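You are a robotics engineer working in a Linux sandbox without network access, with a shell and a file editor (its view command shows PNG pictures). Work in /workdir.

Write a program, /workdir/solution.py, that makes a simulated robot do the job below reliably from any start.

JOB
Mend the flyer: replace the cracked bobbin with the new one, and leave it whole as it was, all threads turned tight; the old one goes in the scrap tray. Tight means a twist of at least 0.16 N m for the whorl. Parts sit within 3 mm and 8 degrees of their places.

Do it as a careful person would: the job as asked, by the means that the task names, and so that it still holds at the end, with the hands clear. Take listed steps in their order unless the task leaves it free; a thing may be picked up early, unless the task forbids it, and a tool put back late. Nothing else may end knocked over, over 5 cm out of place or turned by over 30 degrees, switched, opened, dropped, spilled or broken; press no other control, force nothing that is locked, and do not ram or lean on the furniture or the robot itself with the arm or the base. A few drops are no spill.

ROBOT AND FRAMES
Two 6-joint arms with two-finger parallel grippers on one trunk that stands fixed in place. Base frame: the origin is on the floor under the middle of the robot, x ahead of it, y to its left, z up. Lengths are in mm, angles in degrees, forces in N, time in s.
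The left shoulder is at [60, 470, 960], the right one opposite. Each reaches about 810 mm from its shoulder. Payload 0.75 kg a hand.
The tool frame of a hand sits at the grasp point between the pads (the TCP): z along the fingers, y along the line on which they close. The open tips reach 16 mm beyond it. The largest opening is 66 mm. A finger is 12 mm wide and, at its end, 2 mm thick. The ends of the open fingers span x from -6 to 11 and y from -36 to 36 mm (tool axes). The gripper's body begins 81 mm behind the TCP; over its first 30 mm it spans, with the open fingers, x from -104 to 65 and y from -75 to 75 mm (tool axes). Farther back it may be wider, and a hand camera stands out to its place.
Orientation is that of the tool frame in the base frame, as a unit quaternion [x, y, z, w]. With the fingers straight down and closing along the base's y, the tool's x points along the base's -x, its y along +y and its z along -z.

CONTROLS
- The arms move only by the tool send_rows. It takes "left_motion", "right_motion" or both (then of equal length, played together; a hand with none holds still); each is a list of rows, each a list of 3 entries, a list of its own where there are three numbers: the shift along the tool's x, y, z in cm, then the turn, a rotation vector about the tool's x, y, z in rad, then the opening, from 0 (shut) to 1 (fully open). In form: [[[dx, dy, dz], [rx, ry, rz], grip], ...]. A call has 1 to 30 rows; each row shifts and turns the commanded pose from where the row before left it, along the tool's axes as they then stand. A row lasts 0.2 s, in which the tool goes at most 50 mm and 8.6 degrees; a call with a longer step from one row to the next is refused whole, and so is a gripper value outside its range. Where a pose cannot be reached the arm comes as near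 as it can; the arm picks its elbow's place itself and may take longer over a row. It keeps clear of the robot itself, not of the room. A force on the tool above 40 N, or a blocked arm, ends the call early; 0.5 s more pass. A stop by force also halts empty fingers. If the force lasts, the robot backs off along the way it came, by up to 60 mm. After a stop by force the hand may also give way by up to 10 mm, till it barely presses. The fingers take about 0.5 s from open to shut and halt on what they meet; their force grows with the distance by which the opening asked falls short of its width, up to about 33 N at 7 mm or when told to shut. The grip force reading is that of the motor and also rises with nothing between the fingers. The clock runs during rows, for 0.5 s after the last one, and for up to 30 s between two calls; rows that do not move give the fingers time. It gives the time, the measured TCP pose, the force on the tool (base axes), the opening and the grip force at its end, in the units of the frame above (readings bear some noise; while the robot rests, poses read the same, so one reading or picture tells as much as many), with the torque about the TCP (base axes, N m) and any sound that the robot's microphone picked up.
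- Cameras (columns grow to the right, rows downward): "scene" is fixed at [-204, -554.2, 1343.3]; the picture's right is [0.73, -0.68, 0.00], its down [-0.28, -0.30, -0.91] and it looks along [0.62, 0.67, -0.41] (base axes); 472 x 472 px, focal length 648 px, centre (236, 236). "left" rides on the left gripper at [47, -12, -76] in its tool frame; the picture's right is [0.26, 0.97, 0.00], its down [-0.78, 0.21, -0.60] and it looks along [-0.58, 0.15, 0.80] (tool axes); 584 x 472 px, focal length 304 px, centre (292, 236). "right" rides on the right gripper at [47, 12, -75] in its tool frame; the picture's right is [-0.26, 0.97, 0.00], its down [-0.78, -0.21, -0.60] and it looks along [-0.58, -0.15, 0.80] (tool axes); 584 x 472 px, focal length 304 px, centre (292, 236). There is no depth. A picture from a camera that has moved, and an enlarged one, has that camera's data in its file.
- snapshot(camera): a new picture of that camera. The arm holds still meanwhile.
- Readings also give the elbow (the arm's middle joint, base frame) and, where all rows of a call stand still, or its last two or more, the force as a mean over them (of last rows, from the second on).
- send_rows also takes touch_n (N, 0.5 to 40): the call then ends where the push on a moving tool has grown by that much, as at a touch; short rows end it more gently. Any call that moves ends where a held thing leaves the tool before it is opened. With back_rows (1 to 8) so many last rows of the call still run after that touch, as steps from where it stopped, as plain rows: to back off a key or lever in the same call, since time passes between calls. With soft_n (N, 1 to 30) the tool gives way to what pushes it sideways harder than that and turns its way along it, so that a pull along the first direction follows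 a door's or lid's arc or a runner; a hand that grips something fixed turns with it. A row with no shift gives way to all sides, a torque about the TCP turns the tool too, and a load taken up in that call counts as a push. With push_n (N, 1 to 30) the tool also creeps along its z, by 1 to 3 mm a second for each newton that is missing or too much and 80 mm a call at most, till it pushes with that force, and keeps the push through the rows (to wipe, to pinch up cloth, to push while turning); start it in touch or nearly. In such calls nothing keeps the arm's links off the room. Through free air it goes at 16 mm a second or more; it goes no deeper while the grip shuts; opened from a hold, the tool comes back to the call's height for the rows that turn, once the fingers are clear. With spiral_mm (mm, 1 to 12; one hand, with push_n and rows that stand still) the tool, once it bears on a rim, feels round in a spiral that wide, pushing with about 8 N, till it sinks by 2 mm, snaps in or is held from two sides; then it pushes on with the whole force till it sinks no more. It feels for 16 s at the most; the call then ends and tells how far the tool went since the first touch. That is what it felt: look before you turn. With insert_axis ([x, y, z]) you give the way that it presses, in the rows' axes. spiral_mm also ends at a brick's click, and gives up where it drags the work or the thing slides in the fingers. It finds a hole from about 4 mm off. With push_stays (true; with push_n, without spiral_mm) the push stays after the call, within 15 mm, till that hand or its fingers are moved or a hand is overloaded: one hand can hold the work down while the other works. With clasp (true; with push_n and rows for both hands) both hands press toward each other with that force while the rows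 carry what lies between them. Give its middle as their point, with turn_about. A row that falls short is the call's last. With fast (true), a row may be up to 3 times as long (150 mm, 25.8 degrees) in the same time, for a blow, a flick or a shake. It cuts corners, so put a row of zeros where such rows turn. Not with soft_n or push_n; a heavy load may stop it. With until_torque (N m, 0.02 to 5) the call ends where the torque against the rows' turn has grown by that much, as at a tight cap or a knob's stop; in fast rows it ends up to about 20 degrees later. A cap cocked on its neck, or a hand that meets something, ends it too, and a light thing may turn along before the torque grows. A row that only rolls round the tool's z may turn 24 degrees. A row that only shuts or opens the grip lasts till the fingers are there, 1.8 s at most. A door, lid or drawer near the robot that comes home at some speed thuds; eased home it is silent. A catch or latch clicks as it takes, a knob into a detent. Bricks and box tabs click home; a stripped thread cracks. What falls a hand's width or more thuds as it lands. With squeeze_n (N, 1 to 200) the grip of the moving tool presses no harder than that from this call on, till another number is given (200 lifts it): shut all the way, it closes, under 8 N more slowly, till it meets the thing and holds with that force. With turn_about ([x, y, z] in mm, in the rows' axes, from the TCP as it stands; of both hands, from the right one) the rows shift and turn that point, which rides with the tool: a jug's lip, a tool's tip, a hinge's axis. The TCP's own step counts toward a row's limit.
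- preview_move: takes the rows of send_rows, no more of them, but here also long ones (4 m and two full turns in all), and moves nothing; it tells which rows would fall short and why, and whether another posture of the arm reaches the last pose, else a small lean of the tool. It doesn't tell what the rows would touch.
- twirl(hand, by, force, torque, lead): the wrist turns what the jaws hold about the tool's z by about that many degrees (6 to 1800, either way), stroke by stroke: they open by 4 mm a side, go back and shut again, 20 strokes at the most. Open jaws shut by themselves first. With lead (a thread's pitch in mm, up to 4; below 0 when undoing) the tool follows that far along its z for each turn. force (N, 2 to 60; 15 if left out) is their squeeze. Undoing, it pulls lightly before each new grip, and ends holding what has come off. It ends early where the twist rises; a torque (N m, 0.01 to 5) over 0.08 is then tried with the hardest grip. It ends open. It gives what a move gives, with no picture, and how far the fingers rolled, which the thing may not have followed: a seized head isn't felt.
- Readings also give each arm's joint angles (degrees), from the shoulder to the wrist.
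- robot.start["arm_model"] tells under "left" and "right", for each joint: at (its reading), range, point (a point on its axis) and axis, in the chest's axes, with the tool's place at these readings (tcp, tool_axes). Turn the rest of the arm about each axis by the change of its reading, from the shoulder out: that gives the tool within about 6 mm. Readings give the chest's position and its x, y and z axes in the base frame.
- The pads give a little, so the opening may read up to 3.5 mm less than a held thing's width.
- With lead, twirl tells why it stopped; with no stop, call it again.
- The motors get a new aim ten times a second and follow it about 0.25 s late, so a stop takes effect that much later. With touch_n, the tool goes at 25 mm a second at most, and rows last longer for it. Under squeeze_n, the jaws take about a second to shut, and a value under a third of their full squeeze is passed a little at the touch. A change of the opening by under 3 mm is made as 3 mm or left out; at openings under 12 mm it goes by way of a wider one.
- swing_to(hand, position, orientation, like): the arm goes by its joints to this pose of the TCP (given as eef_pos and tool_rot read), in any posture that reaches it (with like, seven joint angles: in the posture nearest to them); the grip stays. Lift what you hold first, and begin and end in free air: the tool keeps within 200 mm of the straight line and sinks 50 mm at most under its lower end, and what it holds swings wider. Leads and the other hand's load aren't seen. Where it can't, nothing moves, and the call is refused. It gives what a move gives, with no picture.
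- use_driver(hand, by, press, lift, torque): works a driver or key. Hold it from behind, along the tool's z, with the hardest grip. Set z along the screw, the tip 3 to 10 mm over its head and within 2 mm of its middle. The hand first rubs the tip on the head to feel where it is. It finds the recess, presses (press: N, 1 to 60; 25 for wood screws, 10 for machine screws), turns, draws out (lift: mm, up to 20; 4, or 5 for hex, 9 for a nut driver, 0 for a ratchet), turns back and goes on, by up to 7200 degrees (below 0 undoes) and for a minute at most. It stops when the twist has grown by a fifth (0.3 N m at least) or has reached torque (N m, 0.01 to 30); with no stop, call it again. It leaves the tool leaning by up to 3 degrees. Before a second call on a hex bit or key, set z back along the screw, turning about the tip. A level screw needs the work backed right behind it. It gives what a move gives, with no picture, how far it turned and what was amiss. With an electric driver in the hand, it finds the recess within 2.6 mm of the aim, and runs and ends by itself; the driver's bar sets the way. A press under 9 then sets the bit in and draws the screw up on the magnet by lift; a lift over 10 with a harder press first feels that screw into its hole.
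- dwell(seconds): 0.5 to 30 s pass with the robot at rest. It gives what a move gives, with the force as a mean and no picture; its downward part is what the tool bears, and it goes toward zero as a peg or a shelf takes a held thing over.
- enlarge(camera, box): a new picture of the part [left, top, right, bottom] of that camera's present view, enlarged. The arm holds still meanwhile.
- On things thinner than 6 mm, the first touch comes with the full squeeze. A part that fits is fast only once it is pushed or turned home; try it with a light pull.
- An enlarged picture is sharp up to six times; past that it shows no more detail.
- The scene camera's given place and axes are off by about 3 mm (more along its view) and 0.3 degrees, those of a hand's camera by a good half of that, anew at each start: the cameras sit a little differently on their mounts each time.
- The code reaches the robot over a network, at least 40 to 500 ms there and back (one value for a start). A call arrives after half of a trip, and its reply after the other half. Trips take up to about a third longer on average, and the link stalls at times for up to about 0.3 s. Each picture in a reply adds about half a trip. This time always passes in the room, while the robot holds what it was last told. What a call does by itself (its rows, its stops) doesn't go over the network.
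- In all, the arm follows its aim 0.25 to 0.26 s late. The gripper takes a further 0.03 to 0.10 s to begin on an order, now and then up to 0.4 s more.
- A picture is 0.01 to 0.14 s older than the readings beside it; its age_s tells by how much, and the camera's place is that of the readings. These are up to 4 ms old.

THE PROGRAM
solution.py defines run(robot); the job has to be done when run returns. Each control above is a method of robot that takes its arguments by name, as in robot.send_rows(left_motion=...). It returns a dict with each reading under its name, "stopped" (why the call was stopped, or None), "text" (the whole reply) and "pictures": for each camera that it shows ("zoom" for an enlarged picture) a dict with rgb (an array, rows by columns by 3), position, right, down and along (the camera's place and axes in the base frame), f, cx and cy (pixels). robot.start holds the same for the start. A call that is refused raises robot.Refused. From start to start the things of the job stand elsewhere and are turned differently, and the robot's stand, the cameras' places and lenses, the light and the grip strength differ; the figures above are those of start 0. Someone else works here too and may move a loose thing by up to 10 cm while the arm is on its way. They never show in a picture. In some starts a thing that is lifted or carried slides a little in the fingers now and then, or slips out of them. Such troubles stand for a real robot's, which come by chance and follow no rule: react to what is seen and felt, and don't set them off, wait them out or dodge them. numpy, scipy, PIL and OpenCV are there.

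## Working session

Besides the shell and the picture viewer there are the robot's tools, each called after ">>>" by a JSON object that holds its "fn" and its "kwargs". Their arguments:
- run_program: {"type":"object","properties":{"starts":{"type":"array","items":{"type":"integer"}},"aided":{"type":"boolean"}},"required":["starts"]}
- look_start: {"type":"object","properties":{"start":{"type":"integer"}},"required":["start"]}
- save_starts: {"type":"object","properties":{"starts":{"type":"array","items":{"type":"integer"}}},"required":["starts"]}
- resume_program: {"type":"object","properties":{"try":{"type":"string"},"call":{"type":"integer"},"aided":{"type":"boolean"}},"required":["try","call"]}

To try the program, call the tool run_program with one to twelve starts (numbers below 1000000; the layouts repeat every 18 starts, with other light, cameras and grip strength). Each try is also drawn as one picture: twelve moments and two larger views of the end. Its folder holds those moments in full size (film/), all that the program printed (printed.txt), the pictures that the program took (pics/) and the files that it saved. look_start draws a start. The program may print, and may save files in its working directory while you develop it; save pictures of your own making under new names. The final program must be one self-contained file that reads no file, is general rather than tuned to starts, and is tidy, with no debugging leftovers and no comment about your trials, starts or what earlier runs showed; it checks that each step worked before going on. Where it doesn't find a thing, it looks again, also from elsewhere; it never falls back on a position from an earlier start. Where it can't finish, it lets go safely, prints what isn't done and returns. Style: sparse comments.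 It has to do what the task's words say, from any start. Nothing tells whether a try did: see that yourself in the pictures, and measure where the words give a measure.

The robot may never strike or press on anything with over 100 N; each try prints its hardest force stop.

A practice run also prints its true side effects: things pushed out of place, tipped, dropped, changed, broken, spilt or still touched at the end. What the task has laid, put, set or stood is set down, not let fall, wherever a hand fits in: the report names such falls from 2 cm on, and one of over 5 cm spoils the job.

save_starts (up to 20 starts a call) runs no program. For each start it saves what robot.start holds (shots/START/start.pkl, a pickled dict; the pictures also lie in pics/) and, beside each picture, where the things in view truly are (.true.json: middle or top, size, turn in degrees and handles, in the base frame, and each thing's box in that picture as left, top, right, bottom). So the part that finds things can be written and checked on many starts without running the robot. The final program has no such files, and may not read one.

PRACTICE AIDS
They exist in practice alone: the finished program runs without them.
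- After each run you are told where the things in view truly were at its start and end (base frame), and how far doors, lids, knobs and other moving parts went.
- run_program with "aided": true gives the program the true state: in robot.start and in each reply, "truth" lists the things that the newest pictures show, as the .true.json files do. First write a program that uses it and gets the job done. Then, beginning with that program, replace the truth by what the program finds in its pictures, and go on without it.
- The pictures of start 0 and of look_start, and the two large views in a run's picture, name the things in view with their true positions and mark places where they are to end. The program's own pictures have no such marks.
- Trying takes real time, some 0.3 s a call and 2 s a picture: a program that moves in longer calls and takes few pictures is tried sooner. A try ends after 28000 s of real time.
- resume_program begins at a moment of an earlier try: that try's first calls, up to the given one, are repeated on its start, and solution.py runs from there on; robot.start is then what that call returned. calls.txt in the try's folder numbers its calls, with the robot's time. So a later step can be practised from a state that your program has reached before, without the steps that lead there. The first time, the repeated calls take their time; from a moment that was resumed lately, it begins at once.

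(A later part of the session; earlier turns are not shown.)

```bash
cd /workdir; cat src/c_vision.py src/d_arm.py
```

```text
# ---------------------------------------------------------------- vision

Fit = namedtuple('Fit', 'pose score')


class View:
    """A picture with its camera."""

    def __init__(self, picture, correction=Pose()):
        self.rgb = np.asarray(picture['rgb'], np.uint8)
        self.eye = correction(picture['position'])
        self.axes = Rotation.from_matrix([picture[k] for k in ('right', 'down', 'along')]).as_matrix() @ correction.R.T
        self.f, self.centre = picture['f'], np.array([picture['cx'], picture['cy']]) - .5
        self.size = np.array(self.rgb.shape[1::-1])
        self.image = cv2.GaussianBlur(16 * np.sqrt(self.rgb.astype(np.float32) + 6), (0, 0), .8)
        self.free = np.ones(self.rgb.shape[:2], np.uint8)
        self.maps = {}

    def depth(self, points):
        return (points - self.eye) @ self.axes[2]

    def project(self, points):
        d = (points - self.eye) @ self.axes.T
        return self.centre + self.f * d[..., :2] / np.maximum(d[..., 2:], 1)

    def pixel(self, point):
        """The size of a pixel there, in mm."""
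        return max(self.depth(point), 20.) / self.f

    def cover(self, points):
        """Marks what lies behind these points' hull as unseen."""
        hull = cv2.convexHull(np.clip(self.project(points), -2e4, 2e4).astype(np.int32))
        cv2.fillConvexPoly(self.free, hull, 0)
        cv2.polylines(self.free, [hull], True, 0, int(np.clip(self.f / 50, 3, 30)))

    def sample(self, image, points):
        at = np.clip(np.rint(self.project(points)), 0, self.size - 1).astype(int)
        return image[at[..., 1], at[..., 0]]

    def sees(self, points):
        uv = self.project(points)
        inside = ((uv > 3) & (uv < self.size - 4)).all(-1) & (self.depth(points) > 5)
        return inside & (self.sample(self.free, points) > 0)

    def colour(self, points):
        """Hue (degrees, red being 0), saturation and brightness at these points."""
        rgb = np.float32(self.sample(cv2.blur(self.rgb, (3, 3)), points)) / 255
        h, s, v = cv2.cvtColor(rgb.reshape(1, -1, 3), cv2.COLOR_RGB2HSV)[0].T.reshape(3, *points.shape[:-1])
        return (h + 60) % 360 - 60, s, v

    def contour(self, shape, pose, gap, whole=False):
        """Points and tangents of the shape's visible edges, in its own frame."""
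        eye = pose.inverse()(self.eye)
        points, tangents = (np.vstack(c) for c in zip(*(solid.outline(eye, gap) for solid in shape)))
        seen = self.sees(pose(points)) | whole
        for solid in shape:
            seen[seen] = ~solid.hides(eye, points[seen])
        return points[seen], tangents[seen]

    def nearness(self, blur):
        """For each of 12 directions, how near each pixel is to an edge that faces that way."""
        shrink = max(1, int(blur / 1.5))
        if shrink not in self.maps:
            image = cv2.GaussianBlur(self.image, (0, 0), .45 * shrink)[::shrink, ::shrink] if shrink > 1 else self.image
            gx, gy = (cv2.Sobel(image, cv2.CV_32F, *order, scale=1 / 8) for order in ((1, 0), (0, 1)))
            c, s = (gx * gx - gy * gy).sum(2), 2 * (gx * gy).sum(2)
            size, way = np.sqrt(np.hypot(c, s)), np.arctan2(s, c) / 2
            low = max(3., 2 * np.median(size))
            edge = cv2.Canny(*((20 * size * f(way)).astype(np.int16) for f in (np.cos, np.sin)), 20 * low, 35 * low,
                             L2gradient=True) > 0
            facing = [edge & (np.cos(2 * way - k * np.pi / 6) > .8) for k in range(12)]
            self.maps[shrink] = shrink * np.minimum([cv2.distanceTransform(np.uint8(~e), cv2.DIST_L2, 3)
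                                                     for e in facing], 1000)
        near = np.exp(-.5 * (self.maps[shrink] / blur) ** 2)
        near -= .7 * np.array([cv2.blur(m, (int(12 * blur / shrink),) * 2) for m in near])
        return np.pad(near * self.free[::shrink, ::shrink], ((0, 0), (1, 1), (1, 1))), shrink

    def rate(self, points, tangents, Rs, ps, near, shrink):
        """How well a contour lies on the picture's edges, for many poses at once."""
        rates = []
        for i in range(0, len(ps), 2000):
            A = np.float32(self.axes @ Rs[i:i + 2000])
            X = A @ np.float32(points.T) + np.float32((ps[i:i + 2000] - self.eye) @ self.axes.T)[:, :, None]
            T = A @ np.float32(tangents.T)
            u, v = X[:, 0] / X[:, 2], X[:, 1] / X[:, 2]
            way = np.rint(np.arctan2(u * T[:, 2] - T[:, 0], T[:, 1] - v * T[:, 2]) * (12 / np.pi)).astype(int) % 12
            col = np.clip((u * self.f + self.centre[0]) / shrink + 1.5, 0, near.shape[2] - 1).astype(int)
            row = np.clip((v * self.f + self.centre[1]) / shrink + 1.5, 0, near.shape[1] - 1).astype(int)
            rates.append(near[way, row, col].mean(1))
        return np.concatenate(rates)

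    def edges(self, uv, normals, reach):
        """Distance along each normal to the best edge within reach, and that edge's weight."""
        steps = np.arange(-reach - 1.5, reach + 1.6, .5)
        line = 0
        for side in (-1.5, 0, 1.5):
            at = np.float32((uv + side * normals[:, ::-1] * [1, -1])[:, None] + steps[:, None] * normals[:, None])
            line += cv2.remap(self.image, at[..., 0], at[..., 1], cv2.INTER_CUBIC, borderMode=cv2.BORDER_REPLICATE) / 3
        slope = np.linalg.norm(line[:, 2:] - line[:, :-2], axis=2)
        before, peak, after = slope[:, :-2], slope[:, 1:-1], slope[:, 2:]
        at = steps[2:-2] + .25 * (before - after) / np.minimum(before - 2 * peak + after, -1e-6)
        weight = np.where((peak > before) & (peak >= after) & (peak > 2.5), peak ** 2 / (peak ** 2 + 36), 0)
        best = np.arange(len(uv)), np.argmax(weight * np.exp(-2 * (at / reach) ** 2), 1)
        return np.where(weight[best] > 0, at[best], 0), weight[best]

    def refine(self, shape, pose, prior, slack, reach):
        stiffness = np.diag(1 / slack ** 2)
        for reach in (reach, reach, reach / 2 + 1, 2, 2, 1.5):
            points, tangents = self.contour(shape, pose, 4 * self.pixel(pose.p))
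            if len(points) < 15:
                return Fit(pose, 0.)
            X = pose(points)
            uv = self.project(X)
            normals = unit((self.project(pose(points + .05 * tangents)) - uv)[:, ::-1] * [1, -1] + 1e-12)
            off, weight = self.edges(uv, normals, reach)
            G = np.stack([((self.project(X + .1 * a) - uv) * normals).sum(1) / .1 for a in np.eye(3)], 1)
            J = np.c_[G, np.cross(X - pose.p, G)]
            x, back = np.zeros(6), np.r_[prior.p - pose.p, rotvec(prior.R @ pose.R.T)]
            for _ in range(5):
                k = weight / (1 + ((off - J @ x) / (.3 * reach)) ** 2) ** 2
                x = np.linalg.solve((J.T * k) @ J + stiffness, (J.T * k) @ off + stiffness @ back)
            pose = Pose(pose.p + x[:3], turn(x[3:]) @ pose.R)
        return Fit(pose, float(np.mean(weight * np.exp(-.5 * ((off - J @ x) / .7) ** 2))))

    def fit(self, shape, guess, shift, tilt, yaw=0., pivot=None):
        """Finds a shape near a guess that is good to about shift (mm), tilt and yaw (degrees)."""
        rng = np.random.default_rng(0)
        pixel = self.pixel(guess(corners(shape).mean(0)))
        pivot = guess.p if pivot is None else pivot
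        points, tangents = self.contour(shape, guess, 2 * pixel)
        if len(points) < 15:
            return Fit(guess, 0.)
        some = rng.permutation(len(points))[:200]
        slack = np.r_[np.ones(3) * shift, np.radians([tilt, tilt, yaw]) + 1e-5]

        def poses(x):
            Q = turn(x[:, 3:])
            return Q @ guess.R, pivot + Q @ (guess.p - pivot) + x[:, :3]

        x = rng.normal(size=(12000, 6)) * slack
        for blur in (2., 1.4, 1., .7, .5):
            rates = self.rate(points[some], tangents[some], *poses(x), *self.nearness(max(1., blur / pixel)))
            best = x[np.argsort(.004 * ((x / slack) ** 2).sum(1) - rates)[:100]]
            x = np.repeat(best, 20, 0)
            x += rng.normal(size=x.shape) * np.minimum(slack / 2, blur * np.array([.7, .7, .7, .015, .015, .015]))
            x[:, :3] += rng.normal(size=(len(x), 1)) * min(blur, slack[:3].min() / 3) * unit(guess.p - self.eye)
            x = np.vstack([best, x])
        tried, fits = [], []
        for x, R, p in zip(best, *poses(best)):
            if len(tried) < 4 and all(np.linalg.norm((x - other) * [1, 1, 1, 60, 60, 40]) > 2.5 for other in tried):
                tried.append(x)
                fits.append(self.refine(shape, Pose(p, R), guess, slack, max(2., 1 / pixel)))
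        return max(fits, key=lambda fit: fit.score)

    def scan(self, shape, rests, middle, reach, blur=0.):
        """The likeliest poses of a shape within reach of a point, given how it may rest on that level."""
        rng, found, cells = np.random.default_rng(0), [], grid(middle, reach, 80)
        blur = max(1.5, blur / self.pixel(middle))
        maps = self.nearness(blur)
        for cell in cells[self.sees(cells[:, None] + grid(0 * UP, 40, 40)).any(1) & (self.depth(cells) > 50)]:
            pixel = self.pixel(cell)
            places = grid(cell, 40, max(1., blur * pixel))
            for rest in rests:
                points, tangents = self.contour(shape, rest.moved(cell), blur * pixel, True)
                some, Rs = rng.permutation(len(points))[:150], np.tile(rest.R, (len(places), 1, 1))
                rates = self.rate(points[some], tangents[some], Rs, places + rest.p, *maps)
                found.append(Fit(rest.moved(places[rates.argmax()]), rates.max()))
        return [fit.pose for fit in sorted(found, key=lambda fit: -fit.score)]


class Camera:
    def __init__(self, robot, name, arm=None):
        self.robot, self.name, self.arm = robot, name, arm
        self.mount = np.zeros(3)
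        self.first = View(robot.start['pictures'][name], arm.read.inverse() if arm else Pose())

    def calibrate(self):
        """Finds how the camera sits on the hand from where the open fingers show."""
        view = View(self.robot.snapshot(camera=self.name)['pictures'][self.name], self.arm.read.inverse())
        fit = view.fit([finger_edges(self.arm.width)], Pose(), 1.8, 0)
        if fit.score > .6:
            self.mount = -fit.pose.p

    def look(self, points=None, margin=0.):
        """A new picture, enlarged about the points if there are any."""
        arm, size = self.arm, self.first.size
        if points is None:
            reply = self.robot.snapshot(camera=self.name)
        else:
            ways = margin * np.vstack([np.eye(3), -np.eye(3)])
            place = arm.pose @ Pose(self.mount) if arm else Pose()
            uv = np.vstack([self.first.project(place.inverse()(points + way)) for way in ways])
            low, high = np.clip(uv.min(0), 0, size), np.clip(uv.max(0), 0, size)
            half = size / 2 * np.clip(((high - low) / size).max(), 1 / 6, 1)
            middle = np.clip((low + high) / 2, half, size - half)
            reply = self.robot.enlarge(camera=self.name, box=[int(v) for v in (*(middle - half), *(middle + half))])
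        picture, = reply['pictures'].values()
        if not arm:
            return View(picture)
        view = View(picture, arm.pose @ Pose(self.mount) @ arm.read.inverse())
        for side in (-1, 1):
            view.cover(arm.pose(finger_hull(arm.width, side)))
        return view


# ---------------------------------------------------------------- arms

class Arm:
    """One arm. Its readings are off by a turn about the wrist and a shift, which pose makes up for."""
    JOINTS = [0, 1, 3, 4, 5, 6]
    LOW, HIGH = np.array([-170, -100, 11, -170, -100, -172]), np.array([170, 68, 170, 170, 124, 172])
    FRICTION = np.array([.15, .95, .42, .25, .3, .25])  # degrees by which a moving joint trails
    OPEN, WRIST, LENGTH, SQUEEZE = 66., 200., 599., 40

    def __init__(self, robot, name):
        self.robot, self.name = robot, name
        model, chest = robot.start['arm_model'][name], np.array(robot.start['chest position'])
        self.signs = np.r_[np.ones(5), np.sign(np.dot(model['axis'][-1], model['tool_axes'][2]))]
        self.zero = np.array(model['at'])[self.JOINTS] * self.signs
        self.points = np.array(model['point'])[self.JOINTS] + chest
        self.axes = unit(np.array(model['axis'])[self.JOINTS]) * self.signs[:, None]
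        self.tool = Pose(model['tcp'] + chest, Rotation.from_matrix(np.array(model['tool_axes']).T).as_matrix())
        self.shoulder, self.side = self.points[1], np.sign(self.points[1, 1])
        self.error, self.bias = Pose(), np.zeros(6)
        self.note(robot.start)
        self.command, self.opening = self.forward(self.q + self.sag(self.q))[0], 1.
        self.camera = Camera(robot, name, self)
        self.load, self.grip = None, None

    def note(self, reply):
        self.reply = reply
        self.read = Pose(reply[self.name + '_eef_pos'], Rotation.from_quat(reply[self.name + '_tool_rot']).as_matrix())
        self.q = self.inverse(self.read, np.array(reply[self.name + '_joint angles'])[self.JOINTS] * self.signs)
        self.width = reply[self.name + '_grip_width']
        self.twist = -float(np.array(reply[self.name + '_ft_torque']) @ self.read.axis)

    @property
    def pose(self):
        return Pose(self.read.raised(-self.WRIST).p + self.error.p, self.error.R @ self.read.R).raised(self.WRIST)

    def told(self, pose):
        """What the readings say when the tool is at that pose."""
        return Pose(pose.raised(-self.WRIST).p - self.error.p, self.error.R.T @ pose.R).raised(self.WRIST)

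    def correct(self, pose):
        """Takes note that the tool is truly at that pose."""
        self.error = Pose(pose.raised(-self.WRIST).p - self.read.raised(-self.WRIST).p, pose.R @ self.read.R.T)

    def forward(self, q):
        """The tool's pose as read, and its Jacobian (per degree)."""
        link, axes, points = Pose(), [], []
        for axis, point, Q in zip(self.axes, self.points, turn(self.axes * np.radians(q - self.zero)[:, None])):
            axes.append(link.R @ axis)
            points.append(link(point))
            link = link @ Pose(point - Q @ point, Q)
        pose = link @ self.tool
        return pose, np.radians(np.vstack([np.cross(axes, pose.p - points).T, np.transpose(axes)]))

    def inverse(self, goal, q):
        q, scale = np.array(q, float), np.array([1, 1, 1, 200, 200, 200])
        for _ in range(60):
            pose, J = self.forward(q)
            error, J = np.r_[goal.p - pose.p, rotvec(goal.R @ pose.R.T)] * scale, J * scale[:, None]
            if np.abs(error).max() < .005:
                break
            step = np.linalg.solve(J.T @ J + .003 * np.eye(6), J.T @ error)
            q += step * min(1, 10 / np.abs(step).max())
            q[2] = max(q[2], 11.6)
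        return q

    def sag(self, q):
        wrist = self.forward(q)[0].raised(-self.WRIST).p
        return self.bias + [0, -.0026 * flat(wrist - self.shoulder), -.45, 0, 0, 0]

    def outward(self, point):
        return unit((point - self.shoulder) * [1, 1, 0])

    def frame(self, point, tilt=0., swing=0.):
        """The pose at a point with the fingers down, tilted away from the shoulder and swung about the vertical."""
        return pointing(point, tilt, spin(swing) @ self.outward(point), UP)

    def spare(self, pose):
        """How much reach the arm has left at that pose."""
        return self.LENGTH - np.linalg.norm(self.told(pose).raised(-self.WRIST).p - self.shoulder)

    def reaches(self, pose):
        if self.spare(pose) < -.1:
            return False
        q = self.inverse(self.told(pose), [self.q[0], 10, 80, 0, 70, 0])
        return bool((q > self.LOW).all() and (q < self.HIGH).all() and abs(q[3]) < 100 and q[4] > 12)

    def reachable(self, pose, point=np.zeros(3)):
        """The pose, leaned about a point of the tool as far as the arm's length demands."""
        pivot = pose(point)
        for _ in range(40):
            if self.spare(pose) > -.05:
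                return pose
            way = unit(np.cross(pose.axis, pose.p - self.shoulder))
            Q = turn(way * min(.05, -self.spare(pose) / self.WRIST))
            pose = Pose(pivot + Q @ (pose.p - pivot), Q @ pose.R)
        raise Miss(f"{np.round(pivot)} is out of the {self.name} arm's reach")

    def rows(self, goal, step=45.):
        twist = rotvec(self.command.R.T @ goal.R)
        shift = goal.p - self.command.p
        n = int(max(1, np.ceil(np.linalg.norm(shift) / step), np.ceil(np.degrees(np.linalg.norm(twist)) / 8)))
        rows = [[list(shift @ self.command.R @ turn(twist * i / n) / n / 10), list(twist / n), self.opening]
                for i in range(n)]
        self.command = goal
        return rows

    def still(self, n=1):
        return [[[0, 0, 0], [0, 0, 0], self.opening]] * n

    def play(self, rows, **options):
        """Plays rows; tells whether they ended on the touch or torque asked for."""
        for i in range(0, len(rows), 30):
            self.note(self.robot.send_rows(**{self.name + '_motion': rows[i:i + 30]}, **options))
            why = self.reply['stopped']
            if why or 'out of reach' in self.reply['text']:
                self.sync()
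                if why and not {'touch_n', 'until_torque'} & set(options):
                    raise Miss(f'the {self.name} arm {why}')
                return bool(why)
        return False

    def aim(self, q, lead=0.):
        """Rows that make the joints come to rest at q."""
        return self.rows(self.forward(np.clip(q + self.sag(q) + lead, self.LOW + [0, 0, 2, 0, 0, 0], self.HIGH))[0])

    def relax(self, down=0.):
        """Takes the strain off the arm, but for a light push down."""
        q = self.inverse(self.told(self.reachable(self.pose.moved(-down * UP))), self.q) if down else self.q
        self.play(self.aim(q))

    def follow(self, path, extra=0., hold=False, free=False, **options):
        """Goes through joint positions, leading each joint by its friction. In free air it learns the sag."""
        rows, last = [], self.q
        for q in path:
            rows += self.aim(q, np.sign(q - last) * (np.abs(q - last) > .04) * (self.FRICTION + extra))
            last = q
        self.play(rows + self.still(2) + ([] if hold else self.aim(last)), **options)
        if free:
            lag = self.inverse(self.command, self.q) - self.q - self.sag(self.q)
            self.bias = np.clip(self.bias + .35 * np.clip(lag, -1, 1), -.8, .8)

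    def line(self, *goals, step=25., **options):
        """Goes straight from goal to goal; the last joint takes the long way round where its range demands."""
        path, pose, q = [], self.pose, self.q
        for goal in goals:
            n = int(max(1, np.ceil(np.linalg.norm(goal.p - pose.p) / step), np.ceil(pose.angle_to(goal) / 6)))
            for i in range(n):
                q = self.inverse(self.told(self.reachable(pose.towards(goal, (i + 1) / n))), q)
                path.append(q)
            excess = 360 * round(q[5] / 360)
            for i in range(n):
                path[i - n][5] -= excess * (i + 1) / n
            pose = goal
        self.follow(path, **options)

    def lower(self, goal, point=np.zeros(3)):
        """Goes down onto something that the tool meets at the goal, and rests on it."""
        beyond = np.interp(self.spare(goal), (30, 150), (5, 2.5))
        self.line(self.reachable(goal.moved(-beyond * UP), point), step=6, hold=True, touch_n=20)
        self.relax(beyond / 2)

    def settle(self, goal, across=.8, along=3., point=np.zeros(3), tries=5):
        """Brings a point of the tool to where the goal pose has it."""
        goal, extra = self.reachable(goal, point), np.zeros((2, 6))
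        for attempt in range(tries + 1):
            error, turned = self.told(goal)(point) - self.read(point), self.pose.angle_to(goal)
            if flat(error) < across and abs(error[2]) < along and turned < 1.8:
                return True
            if attempt == tries:
                return False
            if flat(error) > 4 or abs(error[2]) > 8 or turned > 1.6:
                self.line(goal, free=True)
                continue
            J = self.forward(self.q)[1]
            J = J[:3] + np.cross(J[3:].T, self.read.R @ point).T
            error[2] *= abs(error[2]) > along / 2
            q, start = self.q.copy(), self.q
            q[[0, 1, 4]] += np.linalg.solve(J[:, [0, 1, 4]], error)
            side = (q > start).astype(int), np.arange(6)
            self.follow([q], extra[side], free=True)
            extra[side] += np.clip((q - self.q) * np.sign(q - start), -.3, .4)

    def sync(self):
        """Makes the commanded pose known, by a move to where the tool is."""
        self.command = self.forward(self.q + self.sag(self.q))[0]
        try:
            self.note(self.robot.swing_to(hand=self.name, position=list(self.command.p),
                                          orientation=list(Rotation.from_matrix(self.command.R).as_quat()),
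                                          like=list(self.reply[self.name + '_joint angles'])))
        except self.robot.Refused:
            self.command = self.read

    def roll(self, to, step=22., **options):
        """Turns the last joint to an angle."""
        by = to - self.inverse(self.command, self.q)[5]
        n = int(max(1, np.ceil(abs(by) / step)))
        self.command = self.command @ Pose(R=spin(by))
        return self.play([[[0, 0, 0], [0, 0, np.radians(by) / n], self.opening]] * n, **options)

    def holds(self):
        return self.load is not None and self.width > 2 * self.load.radius - 10

    def open(self, width=OPEN):
        self.opening, self.load = min(1., width / self.OPEN), None
        self.play(self.still())

    def shut(self):
        self.opening = 0.
        self.play(self.still(), squeeze_n=self.SQUEEZE)
```

```bash
cd /workdir; cat src/e_job.py
```

```text
# ---------------------------------------------------------------- the workplace

BENCH, BENCH_REACH = np.array([480., 0., 780.]), np.array([200., 480.])
AHEAD = np.array([1., 0., 0.])
GOOD_FIT, SURE_FIT, CELL = .42, .52, 5.


class Part:
    def __init__(self, name, solid, seat, hues, saturations):
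        self.name, self.solid, self.seat, self.pose = name, solid, seat, None
        self.colours = np.array([hues, saturations]).T
        self.radius, self.height = solid.profile[:, :2].max(0)
        self.tall, self.reversible = self.height > 2 * self.radius, solid is not WHORL
        self.opening = min(2 * self.radius + 15, Arm.OPEN)
        self.middle, self.flip = self.height / 2 * UP, Pose(self.height * UP, np.diag([1, -1, -1]))

    @property
    def lies(self):
        return abs(self.pose.axis[2]) < .99

    def points(self):
        return self.pose(self.solid.corners())

    def lying(self):
        """The ways in which it may lie on its side."""
        yaws = range(0, 180 if self.reversible else 360, 10 if self.tall else 20)
        return [Pose(self.radius * UP, spin(yaw) @ between(UP, AHEAD)) @ Pose(-self.middle) for yaw in yaws]

    def has_colour(self, view, pose):
        points = self.solid.corners()
        points = pose((points[flat(points) > 6] - self.middle) * [.7, .7, .9] + self.middle)
        points = points[view.sees(points)]
        colour = np.median(view.colour(points)[:2], 1) if len(points) else np.nan
        return (self.colours[0] <= colour).all() and (colour <= self.colours[1]).all()

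    def note(self, pose):
        """Takes a pose as it was seen; one that is nearly level counts as level."""
        if self.reversible and pose.axis[2] < 0:
            pose = pose @ self.flip
        if abs(pose.axis[2]) > .99:
            R = between(pose.axis, np.sign(pose.axis[2]) * UP) @ pose.R
            pose = Pose(pose(2 * self.middle), R) @ Pose(-2 * self.middle)
        self.pose = pose


class Workplace:
    """Knows where things are, looks for them, and moves the hands among them."""

    def __init__(self, robot):
        self.robot, self.scene = robot, Camera(robot, 'scene')
        self.arms = [Arm(robot, 'left'), Arm(robot, 'right')]
        self.old = Part('cracked bobbin', BOBBIN, 0., (-60, 300), (0, .36))
        self.new = Part('new bobbin', BOBBIN, 0., (8, 40), (.3, 1))
        self.collar = Part('collar', COLLAR, 100., (-5, 24), (.28, 1))
        self.whorl = Part('whorl', WHORL, 114.5, (10, 36), (.24, 1))
        self.parts = [self.old, self.new, self.collar, self.whorl]
        self.stack = [self.old, self.collar, self.whorl]
        self.flyer, self.table, self.tray = None, BENCH[2], None
        self.cells, self.bare = None, False

    def other(self, arm):
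        return self.arms[arm is self.arms[0]]

    def nearest(self, point):
        return sorted(self.arms, key=lambda arm: flat(arm.shoulder - point))

    def below(self, point):
        return np.r_[point[:2], self.table]

    def assembly(self):
        return FLYER + [part.solid.moved(part.seat * UP) for part in self.stack]

    def loose(self, but=None):
        return [part for part in self.parts if part.pose and part is not but and part not in self.stack]

    def in_tray(self, part, margin=0.):
        return part in self.loose() and (np.abs(self.tray.inverse()(part.points())[:, :2]) < TRAY_HALF + margin).all()

    def obstacles(self, but):
        """Rounded boxes that stand on the table: the pose of the top's middle, half the sides, and the radius."""
        boxes = [(self.flyer.raised(-33), (34, 50), 0), (self.flyer.raised(14), (0, 40), 14)]
        if but not in self.stack:
            boxes += [(self.flyer @ Pose([0, y, 80]), 0, 9) for y in (-47, 47)]
            boxes += [(self.flyer.raised(part.seat + part.height), 0, part.radius) for part in self.stack]
            boxes += [(self.flyer.raised(SPINDLE), 0, 9)]
        for side in np.vstack([np.eye(2), -np.eye(2)]):
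            boxes.append((self.tray @ Pose([*side * TRAY_HALF, TRAY_RIM]), TRAY_HALF * (side == 0), 3))
        for part in self.loose(but):
            points, middle = part.points(), part.pose(part.middle)
            boxes.append((Pose([*middle[:2], points[:, 2].max()]), 0, flat(points - middle).max()))
        return boxes

    def clearance(self, poses, part, above=0.):
        """The least gap between what stands above a level and a hand that is open for a part, at each pose."""
        hand = hand_points(part.opening)
        points = np.array([pose(hand) for pose in poses])
        gaps = [np.where(hand[:, 2] < -45, points[..., 2] - self.table, np.inf)]
        for top, half, radius in self.obstacles(part):
            if top.p[2] > above:
                local = top.inverse()(points)
                gaps.append(np.maximum(flat(np.maximum(np.abs(local[..., :2]) - half, 0)) - radius, local[..., 2]))
        return np.min(gaps, (0, 2))

    def travel(self, arm, goal):
        """Goes up, across above everything, and down."""
        def high(pose):
            points = hand_points(arm.width)
            if arm.load:
                points = np.vstack([points, arm.grip(arm.load.solid.corners())])
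            return pose.moved(UP * max(0., self.table + BLOCK + SPINDLE + 30 - lowest(pose(points))))

        bends = [high(pose) for pose in (arm.pose, goal) if high(pose).p[2] > pose.p[2] + 1]
        arm.line(*bends, goal, step=25. if arm.load else 40., free=True)
        if np.linalg.norm(arm.pose.p - goal.p) > 20:
            raise Miss(f'the {arm.name} arm did not arrive')

    def retire(self, arm):
        home = arm.frame(arm.shoulder + [290, -arm.side * 60, 290], 35)
        if not arm.load and np.linalg.norm(home.p - arm.pose.p) > 40:
            self.travel(arm, home)

    def observe(self, arm, swing=0., first=False):
        """Puts an empty hand where it sees the flyer from the side."""
        out = spin(swing) @ arm.outward(self.flyer.p)
        self.travel(arm, pointing(self.flyer.p - 170 * out + 140 * UP, 40, out, UP))
        self.register(arm, first)
        return out

    def watch(self, arm, point, swing):
        """Puts an empty hand where it sees a point on the table from above, if it can get there."""
        back, out = np.clip(flat(point - arm.shoulder) - 280, 0, 240), spin(swing) @ arm.outward(point)
        tilt = np.degrees(np.arctan2(back + 65, 310)) - 15
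        pose = pointing(self.below(point) + 260 * UP - back * out, tilt, out, UP)
        if arm.load or not arm.reaches(pose):
            return False
        self.retire(self.other(arm))
        if flat(self.other(arm).pose.p - pose.p) < 200:
            return False
        self.travel(arm, pose)
        return True

    def cameras(self, point, swings=(0, 35, -35)):
        """Cameras that may show a point; empty hands move to see it from new sides."""
        yield self.scene
        for swing, arm in product(swings, self.nearest(point)):
            if self.watch(arm, point, swing):
                yield arm.camera

    def look(self, camera, points=None, margin=0., but=None):
        view, arm = camera.look(points, margin), camera.arm
        if arm and arm.load and arm.load is not but:
            view.cover((arm.pose @ arm.grip)(arm.load.solid.corners()))
        return view

    def find_flyer(self):
        shape = self.assembly()
        turned = [solid for solid in shape if flat(solid.at) == 0]
        for camera in self.cameras(BENCH):
            tilt = 3. if camera.arm else 0.
            for guess in camera.look().scan(turned, [Pose(BLOCK * UP)], BENCH, BENCH_REACH)[:3]:
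                view = camera.look(guess(corners(shape)), 15)
                pose = view.fit(turned, guess, 12, tilt).pose
                maps = view.nearness(max(1., 1.5 / view.pixel(pose.p)))
                pose = max((pose @ Pose(R=spin(yaw)) for yaw in range(0, 180, 3)),
                           key=lambda at: view.rate(*view.contour(shape, at, 2., True), at.R[None], at.p[None], *maps))
                pose, score = view.fit(shape, pose, 2, tilt, 3)
                if score > GOOD_FIT:
                    self.flyer, self.table = Pose(pose.p, between(pose.axis, UP) @ pose.R), pose.p[2] - BLOCK
                    self.cells = grid(self.below(pose.p) + 20 * AHEAD, np.array([175, 450]), CELL).reshape(71, 181, 3)
                    return
        raise Miss('the flyer is not in sight')

    def register(self, arm, first=False):
        """Corrects an arm's readings by how it sees the flyer."""
        shape = self.assembly()
        for shift, tilt, yaw in [(3., 1.2, 1.), (8., 3., 3.), (13., 4., 4.), (18., 5., 5.)][first:]:
            view = self.look(arm.camera, self.flyer(corners(shape)), 3 * shift)
            pose, score = view.fit(shape, self.flyer, shift, tilt, yaw, arm.pose.p)
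            if score > GOOD_FIT:
                return arm.correct(self.flyer @ pose.inverse() @ arm.pose)
        raise Miss('the flyer does not look as expected')

    def sight(self, part, camera, guess, shift, tilt, strict=False):
        """The part's pose, if it shows near the guess."""
        view = self.look(camera, guess(part.solid.corners()), 2.5 * shift + 2, part)
        pose, score = view.fit([part.solid], guess, shift, tilt, tilt * flat(guess.axis), guess(part.middle))
        if score > (SURE_FIT if strict else GOOD_FIT) and (not strict or part.has_colour(view, pose)):
            return pose

    def search(self, part, camera, middle):
        """Looks for a part through one camera: standing, lying, or come to rest on the flyer."""
        view, shape = self.look(camera), [part.solid]
        scans = [(view.scan(shape, [Pose()], middle, 240), 2., 3),
                 (view.scan(shape, part.lying(), middle, 240, part.height / 30), 10., 3)]
        if not part.tall:
            levels = [Pose(-33 * UP)] + [Pose(100 * UP)] * bool(self.stack)
            scans.insert(1, (view.scan(shape, levels, self.flyer.p, 0), 4., 2))
        taken = [other.pose(other.middle) for other in self.loose(part)] + [self.flyer.p]
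        for guesses, tilt, most in scans:
            tried = []
            for guess in guesses:
                place = guess(part.middle)
                if len(tried) < most and flat(place - (taken + tried)).min() > 15 and part.has_colour(view, guess):
                    tried.append(place)
                    pose = self.sight(part, camera, guess, 8, tilt, True)
                    if pose and flat(pose(part.middle) - taken).min() > 15:
                        return pose

    def find(self, part):
        """Finds a loose part, near where it was last or anywhere on the bench."""
        pose = part.pose and self.sight(part, self.scene, part.pose, 3, 1., True)
        if pose:
            return part.note(pose)
        last = self.below((part.pose or self.flyer).p)
        for aside, swings in ((0, (0, 35, -35)), (250, (0,)), (-250, (0,))):
            middle = last + [0, aside, 0]
            for camera in self.cameras(middle, swings):
                pose = self.search(part, camera, middle)
                if pose:
                    return part.note(pose)
        raise Miss(f'the {part.name} is not in sight')

    def find_tray(self):
        def green(pose):
            hue, saturation, _ = view.colour(pose(grid(TRAY_RIM * UP, 45, 9)))
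            return np.mean((abs(hue - 145) < 45) & (saturation > .1)) > .3

        def rated(guess):
            pose, score = view.fit(TRAY, guess, 4, 1. if camera.arm else 0., 5)
            return Fit(pose, score * view.sees(pose(TRAY[0].outline(view.eye, 5)[0])).mean())

        middle = self.below((self.tray or self.flyer).p)
        for camera in self.cameras(middle):
            view = self.look(camera)
            if self.tray and green(self.tray) and rated(self.tray).score > .4:
                return
            guesses = view.scan(TRAY, [Pose(R=spin(yaw)) for yaw in range(0, 180, 10)], middle, 240, 4)
            fits = [rated(guess) for guess in islice(filter(green, guesses), 5)]
            pose, score = max(fits, key=lambda fit: fit.score, default=(None, 0))
            if score > .6:
                self.tray = Pose(self.below(pose.p), between(pose.axis, UP) @ pose.R)
                return
        raise Miss('the scrap tray is not in sight')

    def chart(self, camera):
        """Notes where the table is seen to be bare wood."""
        view = self.look(camera)
        (hue, saturation, value), seen = view.colour(self.cells), view.sees(self.cells)
        if seen.any():
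            wood = ((abs(hue - np.median(hue[seen])) < 16) & (value > .4 * np.median(value[seen]))
                    & (saturation > .4 * np.median(saturation[seen])) & (saturation < .7))
            self.bare = self.bare | cv2.morphologyEx(np.uint8(seen & wood), cv2.MORPH_OPEN, np.ones((3, 3)))

    def room(self, points):
        """How far the bare table reaches round these points."""
        bare = cv2.morphologyEx(self.bare, cv2.MORPH_CLOSE, np.ones((4, 4)))
        room = CELL * cv2.distanceTransform(np.pad(bare, 1), cv2.DIST_L2, 5)
        at = np.clip(np.rint((points - self.cells[0, 0])[..., :2] / CELL) + 1, 0, np.array(room.shape) - 1).astype(int)
        return room[at[..., 0], at[..., 1]]

    def comfort(self, poses, part):
        """How well a hand at each pose keeps to bare table, and off what stands at the bench's back and ends."""
        hand = hand_points(part.opening)
        points = np.array([pose(hand) for pose in poses])
        room = np.where(points[..., 2] < self.table + 60, self.room(points), np.inf).min(1)
        offsets = points - self.flyer.p
        beyond = np.maximum(offsets[..., 0] - 172, np.abs(offsets[..., 1]) - 420) * (points[..., 2] < self.table + 160)
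        return .7 * np.minimum(room, 25) - 2 * np.maximum(beyond.max(1), 0)

    def survey(self):
        for arm in self.arms:
            arm.camera.calibrate()
            arm.sync()
            self.retire(arm)
        self.find_flyer()
        near, far = self.nearest(self.flyer.p)
        self.observe(far, first=True)
        self.retire(far)
        self.observe(near, first=True)
        for aside in (110, 280):
            self.travel(near, pointing(self.below(self.flyer.p) + [-60, aside * near.side, 320], 0, AHEAD, UP))
            if aside < 200:
                with suppress(Miss):
                    self.register(near)
            self.chart(near.camera)
        self.retire(near)
        self.find(self.new)
        self.find_tray()
```

```bash
cd /workdir; cat src/f_job.py
```

```text
# ---------------------------------------------------------------- handling

HOVER = SPINDLE + 13


class Handling(Workplace):
    """Picks parts up, wherever they are, and sets them down."""

    def placing(self, arm, point, swing=0., grip=None):
        """The tool's pose at which the held part stands upright on a point."""
        grip = grip or arm.grip
        R = arm.frame(point, grip_tilt(grip), swing).R
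        R = between(R @ grip.axis, UP) @ R
        return Pose(point - R @ grip.p, R)

    def setting(self, arm, point, swing):
        """As placing, but a low part that was taken lying is turned only as far as the table lets the hand."""
        part, tilt = arm.load, grip_tilt(arm.grip)
        if part.tall or abs(tilt) < 35:
            return self.placing(arm, point, swing)
        pose = arm.frame(point, np.sign(tilt) * (30 if abs(tilt) < 90 else 46), swing)
        points = (pose @ arm.grip)(part.solid.corners())
        return pose.moved(point - [*points.mean(0)[:2], lowest(points)])

    def grasping(self, arm, part, tilt, swing):
        """A bobbin is held by a flange and a low part by its rim, with the fingertips at the table if it stands."""
        up = part.pose.axis
        out = unit(up[2] * up - UP) if part.lies else arm.outward(part.pose.p)
        out = turn(np.radians(swing) * up) @ out
        if part.tall:
            return pointing(part.pose([0, 0, part.height - 6]), tilt, out, up) @ Pose([-PAD, 0, 0])
        pose = pointing(part.pose(part.middle), tilt, out, up)
        pose = pose @ Pose([0 if part is self.whorl and not tilt else -PAD, 0, -9])
        return pose if part.lies else pose.moved(UP * (lowest(part.points()) - lowest(pose(fingertips(0)))))

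    def ways(self, part, points):
        """The tilts and swings at which a part may be taken."""
        if part in self.stack:
            return product((30, 40, 50) if part.tall else (0,), (0,))
        if part.tall and part.lies:
            return chain(product((50, 60, 70, 80), range(-45, 46, 15)), product((-50, -60, -70), range(135, 226, 15)))
        if part.tall:
            return product((30, 40, 50), range(-135, 136, 15))
        if points:
            tilts = (0,) if part.pose.axis[2] > .99 else ()
        elif part.lies:
            tilts = (55, 65, -55, -65, 115, -115)
        else:
            tilts = (0, 15, 30, -15, -30) if part.pose.axis[2] > 0 else (142, -142, 180)
        return product(tilts, range(-165, 181, 15))

    def merit(self, arm, part, points, tilt, swing):
        """How good a grasp is, if it can be made at all."""
        grasp, foot = self.grasping(arm, part, tilt, swing), lowest(part.points())
        if grasp.axis[2] > -.5 or lowest(grasp(fingertips(part.opening))) < foot - 1:
            return None
        poses = [self.placing(arm, point, 0, grasp.inverse() @ part.pose) for point in points]
        spare = min(arm.spare(pose) for pose in poses + [grasp])
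        gap = self.clearance([grasp.raised(-back) for back in (0, 35, 70)], part, foot + 8).min()
        if spare < -35 or gap < (6 if points and not part.tall else 2):
            return None
        strain = .1 * angle(grasp.R[:, 1], arm.frame(grasp.p).R[:, 1]) + 30 * abs(grasp.R[2, 1]) + .3 * abs(tilt)
        return min(gap, 25) + min(spare, 20) + .5 * self.comfort([grasp], part)[0] - strain

    def plan(self, part, points):
        """The best arm and grasp that take a part so that it can be stood on these points."""
        ends, options = [part.pose] + [part.pose @ part.flip] * bool(part.lies and part.reversible), []
        for end, arm, way in product(ends, self.arms, self.ways(part, points)):
            part.pose = end
            merit = self.merit(arm, part, points, *way)
            if merit is not None:
                options.append((merit, end, arm, way))
        for _, end, arm, way in sorted(options, key=lambda option: -option[0]):
            part.pose = end
            if all(arm.reaches(arm.reachable(self.grasping(arm, part, *way).raised(-back))) for back in (0, 65)):
                return arm, *way

    def close(self, arm, part):
        arm.shut()
        if abs(arm.width + 2 - 2 * part.radius) > 5:
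            raise Miss(f'the fingers missed the {part.name}')

    def aimed(self, arm, part, tilt, swing, shift):
        """The grasp, after a look through the hand's own camera."""
        if part in self.stack:
            self.register(arm)
        else:
            pose = self.sight(part, arm.camera, part.pose, shift, 1. + shift * part.lies)
            if not pose:
                raise Miss(f'the {part.name} is not where it was')
            if part.lies:
                part.pose = pose
            else:
                part.note(pose)
        return self.grasping(arm, part, tilt, swing)

    def take(self, part, *points):
        """Grips a part, on the spindle or on the table, so that it can be stood on these points."""
        if part in self.stack:
            part.pose = self.flyer.raised(part.seat)
        choice = self.plan(part, points)
        for _ in range(3):
            if not choice and points:
                self.park(self.lift(self.take(part)))
                choice = self.plan(part, points)
        if not choice:
            raise Miss(f'no hand can get at the {part.name}')
        arm, *way = choice
        self.retire(self.other(arm))
        arm.sync()
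        arm.open(part.opening)
        self.travel(arm, self.grasping(arm, part, *way).raised(-65))
        arm.line(self.aimed(arm, part, *way, 6).raised(-32), free=True)
        grasp, offset = self.aimed(arm, part, *way, 2), np.zeros(3)
        if part.tall or part.lies:
            arm.settle(grasp, along=2)
        else:
            for left in (2, 1, 0):
                arm.settle(grasp.moved(offset + 6 * UP), 1.2)
                arm.lower(grasp.moved(offset))
                grasp = self.aimed(arm, part, *way, 2)
                error = grasp.p - arm.pose.p
                worst = max(abs(error @ grasp.R[:, 0]), .6 * abs(error @ grasp.R[:, 1]), -error[2])
                if worst < (2.5 if left else 4):
                    break
                offset += np.r_[.8 * error[:2], min(error[2], 0)]
            else:
                raise Miss(f'the fingers do not get down to the {part.name}')
        grip = arm.pose.inverse() @ part.pose
        self.close(arm, part)
        arm.load, arm.grip = part, grip.moved([0, -grip([0, 0, part.height - 6])[1], 0])
        return arm

    def gauge(self, arm, camera=None):
        """Looks where the held part is."""
        part, guess = arm.load, arm.pose @ arm.grip
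        if not arm.holds():
            raise Miss(f'the {part.name} slipped out')
        for shift, tilt in ((3., 2.), (6., 7.), (10., 15.)):
            pose = self.sight(part, camera or arm.camera, guess, shift, tilt)
            if pose:
                arm.grip = arm.pose.inverse() @ pose
                return pose
        raise Miss(f'the {part.name} does not show in the fingers')

    def lift(self, arm):
        """Lifts the held part off the spindle or the table."""
        part, rise = arm.load, 30
        if part in self.stack:
            rise = HOVER + 5 - self.flyer.inverse()((arm.pose @ arm.grip).p)[2]
            self.stack.remove(part)
        arm.line(arm.pose.moved(rise * UP), step=10)
        self.gauge(arm)
        return arm

    def release(self, arm):
        part = arm.load
        part.note(arm.pose @ arm.grip)
        arm.open(part.opening)
        arm.line(arm.pose.raised(-45))

    def stand(self, arm, point, swing):
        """Sets the held part down on a point, from just above it."""
        part = arm.load
        self.gauge(arm)
        arm.line(self.setting(arm, point + 12 * UP, swing), step=15)
        arm.lower(self.setting(arm, point, swing), arm.grip.p)
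        self.release(arm)
        pose = self.sight(part, arm.camera, part.pose, 4, 1.) if not part.lies else None
        pose = pose or self.search(part, arm.camera, point)
        if not pose:
            raise Miss(f'the {part.name} is not where it was set down')
        part.note(pose)

    def free_spot(self, arm):
        """A bare spot near the flyer and away from the table's edge where the hand has room, and the swing for it."""
        part, spots = arm.load, self.cells[11:54:3, ::3].reshape(-1, 3)
        spots = spots[abs(flat(spots - arm.shoulder) - 425) < 145]
        for camera in chain([None], self.cameras(self.flyer.p - 150 * arm.outward(self.flyer.p))):
            if camera:
                self.chart(camera)
            options = list(product(spots[self.room(spots) > part.radius + 20], range(-135, 136, 45)))
            if not options:
                continue
            poses = [self.setting(arm, *option) for option in options]
            places, swings = (np.array(column) for column in zip(*options))
            gaps, offsets = self.clearance(poses, part), places - self.flyer.p
            merit = (np.minimum(gaps, 40) + self.comfort(poses, part) + .4 * np.minimum(self.room(places), 60)
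                     - .06 * flat(offsets) + .15 * np.minimum(offsets[:, 0], 0) - .04 * np.abs(swings))
            for best in np.argsort(-merit):
                if gaps[best] > 8 and all(arm.reaches(poses[best].moved(up * UP)) for up in (0, 200)):
                    return options[best]
        raise Miss(f'there is no room for the {part.name}')

    def park(self, arm):
        for _ in range(3):
            spot, swing = self.free_spot(arm)
            self.bare[flat(self.cells - spot) < 10] = 0
            self.travel(arm, self.setting(arm, spot + 135 * UP, swing))
            if self.new in self.loose(arm.load):
                self.find(self.new)
            if self.clearance([self.setting(arm, spot, swing)], arm.load)[0] > 6:
                return self.stand(arm, spot, swing)
        raise Miss(f'there is no room for the {arm.load.name}')

    def let_go(self):
        """Sets down what is still held and lifts the hands away."""
        for arm in sorted(self.arms, key=lambda arm: arm.holds()):
            arm.sync()
            if arm.holds():
                self.park(arm)
            elif arm.opening == 0:
                if arm.load:
                    arm.load.pose = arm.pose @ arm.grip
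                arm.open()
            self.retire(arm)


# ---------------------------------------------------------------- the job

THREAD, FULL_THREAD = 5., 1440.  # mm and degrees from tight to free
TIGHT, ENOUGH = .26, .19  # N m


class Job(Handling):
    undone, retaken = 0., False

    def grip_whorl(self, arm, roll):
        """Takes a fresh, centred grip on the whorl while it is on the spindle."""
        rise = THREAD * np.clip(self.undone / FULL_THREAD, 0, 1)
        arm.open(self.whorl.opening)
        arm.roll(roll)
        arm.settle(arm.frame(self.flyer([0, 0, self.whorl.seat + rise + 12]), 0, -roll), .8, 4)
        self.close(arm, self.whorl)

    def comes_free(self, arm):
        """Pulls lightly on the whorl."""
        start = arm.pose
        for least in (4, 11):
            arm.line(arm.pose.moved(13 * UP), step=7)
            if arm.pose.p[2] < start.p[2] + least:
                arm.relax()
                return False
        arm.load, arm.grip = self.whorl, start.inverse() @ self.flyer.raised(self.whorl.seat + THREAD)
        return True

    def unscrew(self):
        arm, helper = self.nearest(self.flyer.p)
        self.retire(helper)
        arm.open(self.whorl.opening)
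        self.travel(arm, arm.frame(self.flyer([0, 0, 170]), 0, -160))
        self.register(arm)
        arm.line(arm.frame(self.flyer([0, 0, 145]), 0, -160))
        self.register(arm)
        for _ in range(14):
            self.grip_whorl(arm, 160)
            start, roll = arm.pose, arm.q[5]
            if self.undone < 90:
                arm.roll(135, 4)
                if flat(arm.pose.p - start.p) > 3:
                    continue
            arm.roll(-160, until_torque=.15)
            self.undone += roll - arm.q[5]
            if self.undone > FULL_THREAD and self.comes_free(arm):
                return arm
        raise Miss('the whorl does not come off')

    def remove(self, part):
        """Takes a part off the spindle and stands it on the table."""
        if part in self.stack:
            self.park(self.lift(self.unscrew() if part is self.whorl else self.take(part)))
        elif self.in_tray(part, 20):
            self.park(self.lift(self.take(part)))

    def scrap(self):
        part = self.old
        self.find_tray()
        if self.in_tray(part):
            if self.retaken or not self.plan(part, []):
                return
            self.retaken = True
        points = [self.tray([0, 0, TRAY_FLOOR])] + [self.flyer([0, 0, HOVER])] * (part in self.stack)
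        arm = self.lift(self.take(part, *points))
        for _ in range(3):
            point = self.tray([0, 0, TRAY_FLOOR])
            swings = [swing for swing in (0, 25, -25, 50, -50) if arm.reaches(self.placing(arm, point, swing))]
            if not swings:
                break
            gaps = self.clearance([self.placing(arm, point, swing) for swing in swings], part)
            swing = swings[np.argmax(np.minimum(gaps, 25))]
            self.travel(arm, self.placing(arm, point + 100 * UP, swing))
            self.find_tray()
            if flat(self.tray.p - point) < 15:
                self.stand(arm, self.tray([0, 0, TRAY_FLOOR]), swing)
                if self.in_tray(part):
                    return
                break
        raise Miss(f'the {part.name} is not in the tray')

    def held(self, arm):
        """Where the held part is as against the flyer; a bobbin hides the spindle from its own hand's camera."""
        if arm.load.tall:
            return self.flyer.inverse() @ self.gauge(arm, self.other(arm).camera)
        self.register(arm)
        return self.flyer.inverse() @ self.gauge(arm)

    def assist(self, arm):
        """Brings the other hand's camera to the held bobbin; a look from a second side takes out its error in depth."""
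        helper = self.other(arm)
        (u, p), (v, q) = [(self.observe(helper, swing), self.gauge(arm, helper.camera).p)
                          for swing in (-40 * helper.side, 0)]
        depth = np.linalg.solve(np.c_[u, -v][:2], (q - p)[:2])[1]
        helper.correct(helper.pose.moved(np.clip(depth, -4, 4) * v))
        return v

    def slip_on(self, arm, depth, swing=0.):
        """Lowers the held part over the spindle, down to a height."""
        def over(height):
            return arm.reachable(self.placing(arm, self.flyer([0, 0, height]) + aside, swing), arm.grip.p)

        part, aside = arm.load, 0.
        self.travel(arm, over(HOVER + 10))
        unsure = self.assist(arm) if part.tall else .5 * unit(-arm.pose.R[:, 0] * [1, 1, 0])
        for aside in np.outer((0, -2, 2, -4, 4), unsure):
            for _ in range(5):
                pose = self.held(arm)
                lean = angle((arm.pose @ arm.grip).axis, (over(pose.p[2]) @ arm.grip).axis)
                if flat(self.flyer(pose.p) - self.flyer.p - aside) < 1 and abs(pose.p[2] - HOVER) < 6 and lean < 2:
                    break
                arm.settle(over(HOVER), .6, 4, arm.grip.p)
            if depth < SPINDLE - 15:
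                arm.line(over(SPINDLE - 13), step=6, hold=True)
            else:
                arm.lower(over(depth), arm.grip.p)
            pose = self.held(arm)
            if pose.p[2] < SPINDLE - 4.5 and flat(pose.p) < 5:
                break
            arm.line(arm.pose.moved((HOVER - pose.p[2]) * UP), step=10)
        else:
            raise Miss(f'the {part.name} does not go onto the spindle')
        for count in range(10):
            if pose.p[2] < depth + 2.5 + .5 * count:
                return
            goal = arm.pose.moved(-min(pose.p[2] - depth, 40) * UP)
            if pose.p[2] - depth > 40:
                arm.line(goal, step=8)
            else:
                arm.lower(goal)
            pose = self.held(arm)
        raise Miss(f'the {part.name} sticks on the spindle')

    def seated(self, part, arm, within):
        """Whether a part shows on the spindle, within so much of its seat."""
        self.register(arm)
        pose = self.sight(part, arm.camera, self.flyer.raised(part.seat + within / 3), within / 2, 1.5)
        offset = pose and self.flyer.inverse()(pose.p) - part.seat * UP
        return pose is not None and flat(offset) < 5 and abs(offset[2]) < within

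    def mount(self, part):
        if part not in self.stack:
            arm = self.lift(self.take(part, self.flyer([0, 0, HOVER if part.tall else SPINDLE])))
            self.slip_on(arm, part.seat)
            self.release(arm)
            self.stack.append(part)
            if not self.seated(part, arm, 3):
                raise Miss(f'the {part.name} is not on its seat')

    def tighten(self, arm):
        """Turns the whorl by small steps till it is tight or the pads slip; tells the twist that it took."""
        def step():
            arm.roll(arm.inverse(arm.command, arm.q)[5] + 1.5)
            return arm.twist

        arm.open(self.whorl.opening)
        arm.roll(-10)
        friction = np.mean([step() for _ in range(7)][2:])
        self.grip_whorl(arm, 0)
        start, twists, most = arm.pose, [0.], 0.
        for count in range(36):
            twists.append(step() - friction)
            if flat(arm.pose.p - start.p) > 3:
                break
            most = max(most, np.mean(twists[-2:]))
            if most > TIGHT or count > 12 and np.mean(twists[-4:]) < .04:
                break
        arm.relax()
        return most

    def screw_on(self):
        part = self.whorl
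        arm = self.lift(self.unscrew() if part in self.stack else self.take(part, self.flyer([0, 0, part.seat])))
        self.undone = FULL_THREAD
        self.slip_on(arm, part.seat + THREAD, 160)
        self.stack.append(part)
        arm.load = None
        for _ in range(12):
            roll = arm.q[5]
            arm.relax(2.5)
            stopped = arm.roll(160, 9, until_torque=.12)
            self.undone = max(0., self.undone + roll - arm.q[5])
            if stopped and any(self.tighten(arm) > ENOUGH for _ in range(3 if self.undone < 140 else 1)):
                break
            self.grip_whorl(arm, -160)
        else:
            raise Miss('the whorl does not get tight')
        self.undone = 0.
        arm.open()
        arm.line(arm.pose.raised(-45))
        self.observe(arm)
        if not self.seated(part, arm, 1.2):
            raise Miss('the whorl is tight but not on its seat')

    def locate(self, part):
        """Looks whether a part is on the spindle, and else where it lies."""
        arm, rest = self.nearest(self.flyer.p)[0], [other for other in self.stack if other is not part]
        self.stack = rest + [part]
        with suppress(Miss):
            self.observe(arm)
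            if self.seated(part, arm, 8 if part is self.whorl else 3):
                return
        self.stack = rest
        self.observe(arm)
        self.retire(arm)
        self.find(part)

    def attempt(self, step, part):
        for left in (4, 3, 2, 1, 0):
            try:
                if left < 4:
                    self.let_go()
                    if part:
                        self.locate(part)
                return step()
            except (Miss, self.robot.Refused) as trouble:
                if not left:
                    raise Miss(trouble)
                print(f'Trying again: {trouble}.')

    def steps(self):
        return [('find the things', self.survey, None),
                ('take off the whorl', lambda: self.remove(self.whorl), self.whorl),
                ('take off the collar', lambda: self.remove(self.collar), self.collar),
                ('put the cracked bobbin in the scrap tray', self.scrap, self.old),
                ('fit the new bobbin', lambda: self.mount(self.new), self.new),
                ('put the collar back', lambda: self.mount(self.collar), self.collar),
                ('screw the whorl on tight', self.screw_on, self.whorl)]


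def run(robot):
    job = Job(robot)
    steps = job.steps()
    try:
        while steps:
            job.attempt(*steps[0][1:])
            steps.pop(0)
    except Miss as miss:
        print(f'Giving up: {miss}. Not done: {"; ".join(step[0] for step in steps)}.')
    try:
        job.attempt(job.let_go, None)
    except Miss as miss:
        print(f'The hands are not clear: {miss}.')
```

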